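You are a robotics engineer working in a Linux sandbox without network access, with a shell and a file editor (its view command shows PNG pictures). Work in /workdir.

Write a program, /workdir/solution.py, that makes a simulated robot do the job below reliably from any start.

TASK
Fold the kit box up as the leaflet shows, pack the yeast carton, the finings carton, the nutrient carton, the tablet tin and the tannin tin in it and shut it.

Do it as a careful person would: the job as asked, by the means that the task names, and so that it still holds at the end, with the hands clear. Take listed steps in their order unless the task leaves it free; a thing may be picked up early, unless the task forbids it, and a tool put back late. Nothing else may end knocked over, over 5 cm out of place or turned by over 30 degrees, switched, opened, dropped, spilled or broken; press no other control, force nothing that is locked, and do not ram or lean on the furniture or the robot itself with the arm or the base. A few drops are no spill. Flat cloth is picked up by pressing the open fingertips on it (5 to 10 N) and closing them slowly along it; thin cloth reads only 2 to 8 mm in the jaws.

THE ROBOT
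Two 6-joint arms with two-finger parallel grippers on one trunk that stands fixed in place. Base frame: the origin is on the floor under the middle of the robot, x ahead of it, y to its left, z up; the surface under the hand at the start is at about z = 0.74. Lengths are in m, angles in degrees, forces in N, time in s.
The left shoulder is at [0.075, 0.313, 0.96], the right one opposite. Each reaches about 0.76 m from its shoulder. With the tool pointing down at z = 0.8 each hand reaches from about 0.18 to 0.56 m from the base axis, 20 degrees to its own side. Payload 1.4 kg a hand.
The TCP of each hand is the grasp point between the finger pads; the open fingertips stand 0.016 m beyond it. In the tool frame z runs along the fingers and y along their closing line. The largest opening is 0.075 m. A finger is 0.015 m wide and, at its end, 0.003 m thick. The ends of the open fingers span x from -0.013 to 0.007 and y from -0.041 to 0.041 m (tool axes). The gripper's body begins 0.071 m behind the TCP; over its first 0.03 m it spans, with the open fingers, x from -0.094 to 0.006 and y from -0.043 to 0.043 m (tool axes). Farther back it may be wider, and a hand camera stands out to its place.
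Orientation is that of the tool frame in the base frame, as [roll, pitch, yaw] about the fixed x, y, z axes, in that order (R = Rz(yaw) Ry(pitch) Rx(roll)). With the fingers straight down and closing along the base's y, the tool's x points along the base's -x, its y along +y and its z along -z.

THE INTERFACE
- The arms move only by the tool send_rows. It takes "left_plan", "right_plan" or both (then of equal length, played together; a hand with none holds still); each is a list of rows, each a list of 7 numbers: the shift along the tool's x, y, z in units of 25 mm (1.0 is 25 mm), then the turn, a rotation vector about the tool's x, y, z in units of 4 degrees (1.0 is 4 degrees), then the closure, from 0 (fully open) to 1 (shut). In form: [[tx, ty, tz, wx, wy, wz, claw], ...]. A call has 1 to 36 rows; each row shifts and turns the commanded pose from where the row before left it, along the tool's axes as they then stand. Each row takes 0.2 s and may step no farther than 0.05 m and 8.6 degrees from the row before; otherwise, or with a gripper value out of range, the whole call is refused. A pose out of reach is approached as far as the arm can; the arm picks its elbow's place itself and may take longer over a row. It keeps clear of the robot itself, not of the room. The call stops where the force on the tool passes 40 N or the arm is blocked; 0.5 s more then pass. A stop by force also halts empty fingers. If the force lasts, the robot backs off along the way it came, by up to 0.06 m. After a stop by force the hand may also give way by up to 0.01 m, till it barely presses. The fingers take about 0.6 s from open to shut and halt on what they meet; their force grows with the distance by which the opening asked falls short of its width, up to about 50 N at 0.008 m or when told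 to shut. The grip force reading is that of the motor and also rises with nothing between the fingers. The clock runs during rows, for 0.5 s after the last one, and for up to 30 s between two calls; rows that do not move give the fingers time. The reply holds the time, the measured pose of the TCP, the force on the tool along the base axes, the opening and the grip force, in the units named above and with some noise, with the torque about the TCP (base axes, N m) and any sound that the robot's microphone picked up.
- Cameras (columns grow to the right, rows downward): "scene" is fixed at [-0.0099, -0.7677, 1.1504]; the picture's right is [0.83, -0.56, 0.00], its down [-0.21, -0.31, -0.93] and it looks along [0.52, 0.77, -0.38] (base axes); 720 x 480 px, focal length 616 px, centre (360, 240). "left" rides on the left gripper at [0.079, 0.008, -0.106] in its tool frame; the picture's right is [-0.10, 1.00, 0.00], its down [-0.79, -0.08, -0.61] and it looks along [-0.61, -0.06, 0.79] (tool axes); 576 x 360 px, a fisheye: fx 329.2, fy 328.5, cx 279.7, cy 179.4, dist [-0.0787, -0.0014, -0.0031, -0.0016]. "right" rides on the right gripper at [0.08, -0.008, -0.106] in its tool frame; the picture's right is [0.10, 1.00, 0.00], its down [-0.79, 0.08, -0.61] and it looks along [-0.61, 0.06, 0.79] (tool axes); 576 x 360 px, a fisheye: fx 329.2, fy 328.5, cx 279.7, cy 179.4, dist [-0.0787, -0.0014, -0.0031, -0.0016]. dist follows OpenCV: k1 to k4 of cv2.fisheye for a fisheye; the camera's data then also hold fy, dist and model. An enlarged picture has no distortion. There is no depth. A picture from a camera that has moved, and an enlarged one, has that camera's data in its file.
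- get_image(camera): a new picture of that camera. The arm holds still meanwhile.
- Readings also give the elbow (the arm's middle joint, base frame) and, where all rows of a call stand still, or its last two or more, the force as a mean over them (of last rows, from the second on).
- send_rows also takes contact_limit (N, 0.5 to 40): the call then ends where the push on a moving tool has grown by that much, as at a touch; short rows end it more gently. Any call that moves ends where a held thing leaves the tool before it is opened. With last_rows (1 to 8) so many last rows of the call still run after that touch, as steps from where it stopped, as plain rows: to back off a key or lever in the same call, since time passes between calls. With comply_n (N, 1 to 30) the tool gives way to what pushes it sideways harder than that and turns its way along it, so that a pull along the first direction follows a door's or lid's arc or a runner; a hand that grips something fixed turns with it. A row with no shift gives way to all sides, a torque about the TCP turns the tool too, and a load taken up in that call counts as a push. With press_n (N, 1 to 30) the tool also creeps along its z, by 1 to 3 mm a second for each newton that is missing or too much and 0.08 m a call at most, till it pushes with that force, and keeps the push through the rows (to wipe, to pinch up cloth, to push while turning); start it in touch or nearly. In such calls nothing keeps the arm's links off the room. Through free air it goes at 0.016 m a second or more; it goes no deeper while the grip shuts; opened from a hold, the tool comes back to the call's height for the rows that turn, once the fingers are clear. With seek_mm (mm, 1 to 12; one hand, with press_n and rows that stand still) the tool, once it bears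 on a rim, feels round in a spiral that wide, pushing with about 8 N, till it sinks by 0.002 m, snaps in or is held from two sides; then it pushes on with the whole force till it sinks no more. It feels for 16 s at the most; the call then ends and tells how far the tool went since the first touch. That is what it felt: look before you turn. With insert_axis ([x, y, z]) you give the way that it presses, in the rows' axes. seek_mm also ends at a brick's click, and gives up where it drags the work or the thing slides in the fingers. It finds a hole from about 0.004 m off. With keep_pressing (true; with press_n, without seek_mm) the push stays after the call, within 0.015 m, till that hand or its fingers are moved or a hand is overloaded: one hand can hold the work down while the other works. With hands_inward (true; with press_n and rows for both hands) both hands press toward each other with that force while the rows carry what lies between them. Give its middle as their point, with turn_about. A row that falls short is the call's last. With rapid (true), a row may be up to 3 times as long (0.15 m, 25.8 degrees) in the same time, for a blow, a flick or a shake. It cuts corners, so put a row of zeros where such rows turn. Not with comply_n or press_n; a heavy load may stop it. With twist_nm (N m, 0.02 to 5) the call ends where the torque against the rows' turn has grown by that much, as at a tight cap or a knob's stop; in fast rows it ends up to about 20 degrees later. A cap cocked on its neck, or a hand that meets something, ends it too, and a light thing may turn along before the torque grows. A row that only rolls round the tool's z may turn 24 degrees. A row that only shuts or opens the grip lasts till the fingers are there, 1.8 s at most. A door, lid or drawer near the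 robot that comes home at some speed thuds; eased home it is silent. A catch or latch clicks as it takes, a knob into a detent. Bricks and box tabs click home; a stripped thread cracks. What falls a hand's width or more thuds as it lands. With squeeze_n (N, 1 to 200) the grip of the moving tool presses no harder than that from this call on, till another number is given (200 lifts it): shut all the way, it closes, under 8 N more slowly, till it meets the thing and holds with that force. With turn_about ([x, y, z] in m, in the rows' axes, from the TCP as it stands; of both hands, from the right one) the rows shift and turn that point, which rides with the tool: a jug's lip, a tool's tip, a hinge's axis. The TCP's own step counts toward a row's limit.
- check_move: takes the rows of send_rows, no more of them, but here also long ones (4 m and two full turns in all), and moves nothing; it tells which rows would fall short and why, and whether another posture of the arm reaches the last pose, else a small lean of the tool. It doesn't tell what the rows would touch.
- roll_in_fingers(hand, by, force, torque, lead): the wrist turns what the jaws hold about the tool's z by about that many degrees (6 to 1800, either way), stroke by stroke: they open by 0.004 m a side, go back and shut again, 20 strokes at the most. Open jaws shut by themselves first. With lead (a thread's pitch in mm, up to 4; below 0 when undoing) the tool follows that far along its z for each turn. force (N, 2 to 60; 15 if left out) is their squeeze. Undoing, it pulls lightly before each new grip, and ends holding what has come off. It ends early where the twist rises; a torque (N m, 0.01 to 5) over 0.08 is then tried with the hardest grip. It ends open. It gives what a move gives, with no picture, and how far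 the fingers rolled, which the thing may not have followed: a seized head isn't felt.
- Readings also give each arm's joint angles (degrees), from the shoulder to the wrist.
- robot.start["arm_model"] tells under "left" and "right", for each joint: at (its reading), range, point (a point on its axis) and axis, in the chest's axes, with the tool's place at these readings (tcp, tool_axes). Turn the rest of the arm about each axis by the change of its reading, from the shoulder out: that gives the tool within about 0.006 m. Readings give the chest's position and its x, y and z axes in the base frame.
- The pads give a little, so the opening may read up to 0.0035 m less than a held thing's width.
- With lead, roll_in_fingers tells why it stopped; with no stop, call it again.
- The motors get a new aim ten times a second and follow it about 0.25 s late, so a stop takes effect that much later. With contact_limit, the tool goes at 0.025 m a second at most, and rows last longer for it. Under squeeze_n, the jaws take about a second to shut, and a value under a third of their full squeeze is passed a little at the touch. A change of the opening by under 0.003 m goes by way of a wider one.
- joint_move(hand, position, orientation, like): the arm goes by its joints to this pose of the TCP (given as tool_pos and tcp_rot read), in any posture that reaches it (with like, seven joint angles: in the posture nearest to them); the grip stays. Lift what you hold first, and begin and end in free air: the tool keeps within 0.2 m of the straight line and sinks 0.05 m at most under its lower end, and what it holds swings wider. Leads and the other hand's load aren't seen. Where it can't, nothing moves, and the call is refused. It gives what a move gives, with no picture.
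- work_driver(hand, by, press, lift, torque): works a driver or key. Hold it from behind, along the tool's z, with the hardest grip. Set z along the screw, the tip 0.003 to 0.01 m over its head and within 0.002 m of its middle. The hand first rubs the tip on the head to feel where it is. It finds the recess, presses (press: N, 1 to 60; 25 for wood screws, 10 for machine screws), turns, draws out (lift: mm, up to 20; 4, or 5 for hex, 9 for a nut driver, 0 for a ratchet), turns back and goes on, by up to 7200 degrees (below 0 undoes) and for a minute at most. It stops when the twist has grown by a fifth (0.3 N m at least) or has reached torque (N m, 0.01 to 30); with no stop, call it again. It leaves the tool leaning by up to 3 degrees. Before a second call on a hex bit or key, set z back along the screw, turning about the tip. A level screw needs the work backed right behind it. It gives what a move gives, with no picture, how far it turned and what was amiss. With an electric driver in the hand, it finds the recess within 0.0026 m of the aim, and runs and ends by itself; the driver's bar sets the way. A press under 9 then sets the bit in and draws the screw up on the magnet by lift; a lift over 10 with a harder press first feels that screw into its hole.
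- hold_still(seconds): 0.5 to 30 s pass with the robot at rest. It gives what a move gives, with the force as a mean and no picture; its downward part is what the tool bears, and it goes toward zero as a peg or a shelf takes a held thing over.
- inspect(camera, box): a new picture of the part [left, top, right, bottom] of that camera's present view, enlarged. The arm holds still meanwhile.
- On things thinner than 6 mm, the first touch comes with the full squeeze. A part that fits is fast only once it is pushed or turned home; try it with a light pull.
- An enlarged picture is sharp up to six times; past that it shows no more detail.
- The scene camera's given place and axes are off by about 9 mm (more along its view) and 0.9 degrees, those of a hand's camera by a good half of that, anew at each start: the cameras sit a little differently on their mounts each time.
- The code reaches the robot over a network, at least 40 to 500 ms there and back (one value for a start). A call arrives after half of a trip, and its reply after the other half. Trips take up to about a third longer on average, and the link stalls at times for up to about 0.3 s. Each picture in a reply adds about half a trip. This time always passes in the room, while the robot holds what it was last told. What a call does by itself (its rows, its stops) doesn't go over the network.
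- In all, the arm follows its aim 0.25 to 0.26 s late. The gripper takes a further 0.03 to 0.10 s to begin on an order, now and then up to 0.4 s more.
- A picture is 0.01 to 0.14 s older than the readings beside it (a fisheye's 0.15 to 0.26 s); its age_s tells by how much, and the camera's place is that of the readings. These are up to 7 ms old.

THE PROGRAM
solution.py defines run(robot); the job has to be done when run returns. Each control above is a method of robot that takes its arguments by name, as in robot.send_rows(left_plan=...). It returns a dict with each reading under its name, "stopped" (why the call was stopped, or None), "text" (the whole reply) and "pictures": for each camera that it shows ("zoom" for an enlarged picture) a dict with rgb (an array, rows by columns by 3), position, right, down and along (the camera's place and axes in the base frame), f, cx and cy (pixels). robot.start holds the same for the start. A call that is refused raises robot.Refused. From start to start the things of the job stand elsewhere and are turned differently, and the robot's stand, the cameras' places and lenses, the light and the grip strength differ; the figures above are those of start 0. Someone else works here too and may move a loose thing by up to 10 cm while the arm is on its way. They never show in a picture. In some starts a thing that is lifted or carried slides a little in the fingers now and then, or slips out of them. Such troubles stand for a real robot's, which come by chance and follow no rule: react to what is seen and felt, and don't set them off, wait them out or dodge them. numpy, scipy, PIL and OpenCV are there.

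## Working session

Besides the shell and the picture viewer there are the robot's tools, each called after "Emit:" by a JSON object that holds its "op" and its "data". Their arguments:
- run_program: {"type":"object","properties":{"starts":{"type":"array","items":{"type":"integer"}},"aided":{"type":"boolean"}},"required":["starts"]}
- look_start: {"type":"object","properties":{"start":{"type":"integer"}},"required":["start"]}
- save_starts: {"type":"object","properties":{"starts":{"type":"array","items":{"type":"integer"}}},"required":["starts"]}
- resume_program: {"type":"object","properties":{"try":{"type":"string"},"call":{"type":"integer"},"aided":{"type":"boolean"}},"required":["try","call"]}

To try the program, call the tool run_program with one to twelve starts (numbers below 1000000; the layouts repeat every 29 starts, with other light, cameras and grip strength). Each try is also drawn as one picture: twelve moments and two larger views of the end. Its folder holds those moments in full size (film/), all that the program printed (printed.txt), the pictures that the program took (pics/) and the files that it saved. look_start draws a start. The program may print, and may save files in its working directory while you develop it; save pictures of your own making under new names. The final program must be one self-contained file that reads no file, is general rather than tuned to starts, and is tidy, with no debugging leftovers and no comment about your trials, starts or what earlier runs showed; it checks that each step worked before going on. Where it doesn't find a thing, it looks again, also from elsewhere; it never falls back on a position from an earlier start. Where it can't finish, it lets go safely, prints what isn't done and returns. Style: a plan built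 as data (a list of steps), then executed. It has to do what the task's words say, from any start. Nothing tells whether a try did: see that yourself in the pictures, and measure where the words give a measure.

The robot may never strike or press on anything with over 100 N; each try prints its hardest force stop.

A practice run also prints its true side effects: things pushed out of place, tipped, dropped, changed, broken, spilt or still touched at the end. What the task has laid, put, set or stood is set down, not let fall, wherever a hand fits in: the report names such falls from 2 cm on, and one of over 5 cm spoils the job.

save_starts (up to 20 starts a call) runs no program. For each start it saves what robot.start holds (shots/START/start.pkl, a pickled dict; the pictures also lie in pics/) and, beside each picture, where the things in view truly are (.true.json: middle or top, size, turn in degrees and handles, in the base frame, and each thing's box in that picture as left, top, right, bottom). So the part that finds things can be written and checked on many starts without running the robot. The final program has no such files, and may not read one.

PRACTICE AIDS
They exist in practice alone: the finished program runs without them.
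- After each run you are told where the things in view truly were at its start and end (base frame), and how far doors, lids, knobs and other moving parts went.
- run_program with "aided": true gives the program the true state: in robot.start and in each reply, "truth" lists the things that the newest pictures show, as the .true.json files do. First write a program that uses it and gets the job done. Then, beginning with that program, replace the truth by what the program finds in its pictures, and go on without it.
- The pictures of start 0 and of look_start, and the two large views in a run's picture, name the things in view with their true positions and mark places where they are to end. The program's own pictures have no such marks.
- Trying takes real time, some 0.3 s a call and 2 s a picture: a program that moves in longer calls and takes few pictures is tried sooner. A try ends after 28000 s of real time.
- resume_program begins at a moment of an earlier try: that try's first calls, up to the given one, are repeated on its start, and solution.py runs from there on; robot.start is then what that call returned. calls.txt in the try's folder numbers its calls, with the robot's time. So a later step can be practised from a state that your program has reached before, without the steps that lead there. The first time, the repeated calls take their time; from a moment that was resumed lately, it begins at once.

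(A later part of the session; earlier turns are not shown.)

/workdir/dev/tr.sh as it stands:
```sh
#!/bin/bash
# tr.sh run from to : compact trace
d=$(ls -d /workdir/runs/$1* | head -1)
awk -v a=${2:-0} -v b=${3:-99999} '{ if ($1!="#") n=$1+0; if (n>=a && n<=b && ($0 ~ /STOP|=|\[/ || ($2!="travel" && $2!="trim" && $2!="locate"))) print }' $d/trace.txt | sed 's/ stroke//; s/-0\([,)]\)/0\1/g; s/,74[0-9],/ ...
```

Emit:
{"op": "resume_program", "data": {"try": "067_start12", "call": 682, "aided": true}}

```text
start 12: the program ran to its end; ended at 1644 s after 54 calls; force stops 0; side effects: kit box lid is still touched; picture: runs/068_start12/film.png
truly, at the start (base frame, m): kit box middle [0.392, -0.08, 0.741], turned 173.0 degrees; yeast carton middle [0.502, 0.306, 0.754], turned -12.0 degrees; kit box inside top [0.392, -0.082, 0.743], turned 173.0 degrees; finings carton middle [0.528, 0.227, 0.755], turned -12.0 degrees; nutrient carton middle [0.472, 0.165, 0.755], turned -12.0 degrees; tablet tin middle [0.594, 0.287, 0.755], turned -12.0 degrees; tannin tin middle [0.564, 0.146, 0.755], turned -12.0 degrees; kit box right side middle [0.267, -0.064, 0.741], turned to 0.0 degrees (shut 90.0, open 0.0); kit box right front ear middle [0.281, 0.042, 0.741], turned to -0.0 degrees (shut 90.0, open 0.0); kit box right back ear middle [0.254, -0.169, 0.741], turned to 0.0 degrees (shut 90.0, open 0.0); kit box front wall middle [0.406, 0.025, 0.741], turned to -0.0 degrees (shut 90.0, open 0.0); kit box wall top middle [0.409, 0.053, 0.741], turned to -0.0 degrees (shut 90.0, open 0.0); kit box inner wall middle [0.413, 0.08, 0.741], turned to -0.0 degrees (shut 90.0, open 0.0); kit box back wall middle [0.379, -0.186, 0.741], turned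 to -0.0 degrees (shut 90.0, open 0.0); kit box right lid wing middle [0.251, -0.274, 0.741], turned to 0.0 degrees (shut 90.0, open 0.0); kit box left side middle [0.518, -0.096, 0.741], turned to 0.0 degrees (shut 90.0, open 0.0)
truly, at the end (base frame, m): kit box middle [0.383, 0.062, 0.741], turned 173.0 degrees; yeast carton middle [0.505, 0.322, 0.754], turned -14.0 degrees; kit box inside top [0.383, 0.06, 0.743], turned 173.0 degrees; finings carton middle [0.528, 0.242, 0.755], turned -14.0 degrees; nutrient carton middle [0.471, 0.182, 0.755], turned -14.0 degrees; tablet tin middle [0.596, 0.3, 0.755], turned -14.0 degrees; tannin tin middle [0.562, 0.16, 0.755], turned -14.0 degrees; kit box lid flap middle [0.376, -0.001, 0.936], turned to 62.7 degrees (shut 90.0, open 0.0); kit box lid middle [0.372, -0.035, 0.855], turned to 49.4 degrees (shut 90.0, open 0.0); kit box right lid wing middle [0.278, -0.005, 0.855], turned to 90.9 degrees (shut 90.0, open 0.0); kit box left lid wing middle [0.476, -0.029, 0.855], turned to 73.1 degrees (shut 90.0, open 0.0); kit box back wall middle [0.372, -0.034, 0.761], turned to 51.6 degrees (shut 90.0, open 0.0); kit box right back ear middle [0.3, -0.005, 0.766], turned to 95.4 degrees (shut 90.0, open 0.0); kit box left back ear middle [0.448, -0.022, 0.766], turned to 95.4 degrees (shut 90.0, open 0.0); kit box wall top middle [0.392, 0.14, 0.79], turned to 91.0 degrees (shut 90.0, open 0.0); kit box right side middle [0.282, 0.074, 0.766], turned to 89.3 degrees (shut 90.0, open 0.0)
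truly, parts that move: kit box right side turns from 90 (shut) to 0 (open) degrees: 0 at the start, 0 to 89.4 on the way, 89.3 at the end; kit box right front ear turns from 90 (shut) to 0 (open) degrees: -0 at the start, -0 to 90 on the way, 89.9 at the end; kit box right back ear turns from 90 (shut) to 0 (open) degrees: 0 at the start, 0 to 123.4 on the way, 95.4 at the end; kit box front wall turns from 90 (shut) to 0 (open) degrees: -0 at the start, -0 to 90.2 on the way, 89.4 at the end; kit box wall top turns from 90 (shut) to 0 (open) degrees: -0 at the start, -0 to 91.1 on the way, 91 at the end; kit box inner wall turns from 90 (shut) to 0 (open) degrees: -0 at the start, -0 to 98.3 on the way, 88.1 at the end; kit box back wall turns from 90 (shut) to 0 (open) degrees: -0 at the start, -0.1 to 91.4 on the way, 51.6 at the end; kit box right lid wing turns from 90 (shut) to 0 (open) degrees: 0 at the start, 0 to 92.9 on the way, 90.9 at the end
CHECKPOINT lowered0 call 712
lower_lid () None 713
CHECKPOINT lowered call 713
CHECKPOINT pushed call 725
shut_lid () None 736
CHECKPOINT shut call 736
```

```bash
cd /workdir/dev; ./tr.sh 068 695 760 215 | grep -v "^# {"
```

```text
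699 hold_down L(16,-63,52) m(1,0,-1) z(0,55) F(0,0,17) o0.1 g42 top=89 inner=90
# push [0.15] 0.00 90 0
702 push_lid R(1,265,112) m(1,-1,0) z(0,-56) F(-1,0,1) o0.0 g0 top=91
703 push_lid R(2,220,103) m(2,0,-4) z(1,-55) F(-2,2,-2) o0.0 g0
704 push_lid R(0,156,162) m(0,-2,5) z(0,-54) F(-3,2,-1) o0.0 g0 inner=88 lid=7
705 push_lid R(1,61,108) m(0,-7,9) z(0,-47) F(0,3,4) o0.0 g0 back=91 lid=20
706 push_lid R(0,43,96) m(0,-6,6) z(0,-42) F(3,5,5) o0.0 g0 lid=41
707 push_lid R(0,42,96) m(0,4,19) z(0,-37) F(2,12,17) o0.0 g1 wing-=80
#   short 12.20 6.50
708 lower_lid R(0,41,96) m(0,4,19) z(0,-37) F(3,11,17) o0.0 g1
#   short 12.10 8.94
709 lower_lid R(0,42,96) m(0,4,19) z(0,-37) F(2,11,19) o0.0 g1
#   short 12.06 11.36
710 lower_lid R(0,42,96) m(0,4,19) z(1,-37) F(3,13,22) o0.0 g1
#   short 11.94 13.77
711 lower_lid R(0,42,96) m(0,4,19) z(1,-37) F(3,13,24) o0.0 g1
712 lower_lid R(2,41,96) m(2,0,17) z(1,-37) F(-2,4,10) o0.0 g1 wing-=79
713 let_up L(14,-93,112) m(-2,2,0) z(0,55) F(0,1,-1) o0.1 g42 be+=111
# tuck [0.15] 0.00 1
714 travel L(14,-93,203) m(-2,2,1) z(0,55) F(0,1,-1) o0.1 g41 be-=110
715 travel L(4,-39,206) m(4,1,3) z(0,4) F(4,-2,-2) o68.2 g0 box=363,-35,176,0
718 shut_lid L(2,-16,136) m(-2,4,2) z(0,5) F(-1,1,3) o61.5 g4 box=369,6,175,0 be+=99 flap=67 lid=36 be-=99
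719 both L(0,6,136) m(-7,23,28) z(-3,16) F(0,1,7) o50.7 g8 R(5,95,65) m(2,4,-10) z(1,-33) F(2,1,0) o0.0 g0 box=373,18,174,0 be+=95 back=88 flap=76 lid=32 be-=96
720 both L(0,44,121) m(-10,36,24) z(-2,17) F(0,0,3) o49.5 g0 R(6,100,65) m(1,5,-10) z(1,-33) F(0,0,0) o0.0 g0 box=377,21,173,0 back=68 flap=73 lid=46 STOP row 6 (left hand): the held thing left 
721 both L(-2,44,117) m(-12,36,20) z(-3,16) F(1,-1,2) o49.6 g1 R(3,95,64) m(-3,0,-10) z(0,-33) F(1,1,1) o0.0 g0 back=70 flap=69 lid=43
722 both L(-5,99,118) m(-21,61,27) z(-6,20) F(4,-5,2) o49.1 g0 R(5,105,65) m(-4,-6,-10) z(1,-34) F(1,6,0) o0.0 g0 box=387,36,171,0 back=61 flap=103 lid=36
#   short -20.94 24.22
723 both L(-6,97,117) m(-23,60,26) z(-6,20) F(2,-2,3) o49.5 g0 R(5,106,65) m(-5,-6,-10) z(1,-34) F(2,3,0) o0.0 g0
#   short -21.16 25.18
724 both L(-9,85,113) m(-24,47,22) z(-6,17) F(1,-1,5) o49.5 g0 R(3,107,65) m(-6,-6,-10) z(1,-34) F(1,3,0) o0.0 g0 back=58 flap=97 lid=43
#   short -19.42 34.04
725 both L(-8,67,109) m(-24,28,18) z(-6,13) F(0,0,4) o49.5 g0 R(2,108,65) m(-6,-5,-10) z(1,-34) F(1,0,0) o0.0 g0 flap=88 lid=50
726 both L(-6,57,96) m(-20,23,22) z(-5,21) F(-3,1,5) o50.1 g1 R(6,112,58) m(-2,2,-11) z(1,-33) F(0,-1,0) o0.0 g0 box=385,38,171,0 back=51 flap=86 lid=66
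727 both L(-4,58,93) m(-19,26,32) z(-5,28) F(-2,2,7) o49.6 g0 R(8,116,50) m(1,7,-14) z(2,-31) F(0,0,1) o0.0 g0 flap=96
728 both L(-5,57,93) m(-20,34,26) z(-4,22) F(1,1,9) o50.7 g7 R(8,117,47) m(1,8,-17) z(2,-31) F(0,0,1) o0.0 g0 back=46 flap=91 lid=70 wing-=78
729 both L(-6,59,87) m(-20,35,14) z(-3,4) F(2,2,8) o72.7 g6 R(8,130,47) m(1,9,-17) z(1,-31) F(-1,-1,1) o0.0 g0 box=384,51,172,0 back=33 flap=88 lid=80 wing-=73
730 both L(-8,60,80) m(-19,28,33) z(-6,11) F(4,4,21) o72.4 g3 R(11,144,38) m(5,15,-17) z(1,-30) F(0,0,1) o0.0 g0 box=381,62,174,0 be+=107 flap=101
731 let_up R(7,160,108) m(-5,-2,2) z(0,-30) F(-1,-1,-2) o0.0 g0 be+=118 wing+=92
732 shut_lid L(-8,60,80) m(-20,28,32) z(-6,12) F(4,1,10) o72.6 g4 be+=123 flap=100 lid=82
733 let_up L(-4,57,148) m(0,4,-1) z(-6,12) F(1,0,-1) o72.0 g0 box=383,62,173,0 be+=95 back=51 flap=63 lid=50
734 shut_lid hold_still
736 zoom inspect
```

```bash
cd /workdir; ls dev; wc -l dev/*.py | tail -50
```

```text
an1.py
an10.py
an11.py
an12.py
an13.py
an14.py
an15.py
an16.py
an17.py
an18.py
an2.py
an3.py
an4.py
an5.py
an6.py
an7.py
an8.py
an9.py
arms.py
build.sh
cam0.py
ck.sh
data.py
dbg.py
exp1.py
exp10.py
exp11.py
exp12.py
exp13.py
exp14.py
exp15.py
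exp16.py
exp17.py
exp18.py
exp19.py
exp2.py
exp20.py
exp21.py
exp22.py
exp23.py
exp24.py
exp25.py
exp26.py
exp27.py
exp28.py
exp3.py
exp4.py
exp5.py
exp6.py
exp7.py
exp8.py
exp9.py
flat0.py
fold0.py
kin.py
lib.py
mkck.py
mock.py
model.py
mont.py
pinch0.py
pinch1.py
room.py
state.py
state_cal12.py
steps.py
steps_v1.py
steps_v2.py
steps_v3.py
steps_v4.py
steps_v5.py
steps_v6.py
survey.py
t1.py
t2.py
t3.py
t4.py
t5.py
t6.py
t7.py
t_find.py
tr.sh
vision.py
    26 dev/exp18.py
    27 dev/exp19.py
    33 dev/exp2.py
     8 dev/exp20.py
    32 dev/exp21.py
    17 dev/exp22.py
    24 dev/exp23.py
    15 dev/exp24.py
    20 dev/exp25.py
    20 dev/exp26.py
    14 dev/exp27.py
    17 dev/exp28.py
    27 dev/exp3.py
    27 dev/exp4.py
    21 dev/exp5.py
    31 dev/exp6.py
    48 dev/exp7.py
    26 dev/exp8.py
    38 dev/exp9.py
    94 dev/flat0.py
   235 dev/fold0.py
   151 dev/kin.py
  1790 dev/lib.py
    18 dev/mkck.py
    31 dev/mock.py
    79 dev/model.py
    15 dev/mont.py
    19 dev/pinch0.py
    22 dev/pinch1.py
   110 dev/room.py
     1 dev/state.py
     1 dev/state_cal12.py
   856 dev/steps.py
   411 dev/steps_v1.py
   544 dev/steps_v2.py
   558 dev/steps_v3.py
   617 dev/steps_v4.py
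   583 dev/steps_v5.py
   783 dev/steps_v6.py
   128 dev/survey.py
    14 dev/t1.py
    15 dev/t2.py
    16 dev/t3.py
     9 dev/t4.py
    23 dev/t5.py
     7 dev/t6.py
     1 dev/t7.py
    13 dev/t_find.py
   211 dev/vision.py
  8739 total
```

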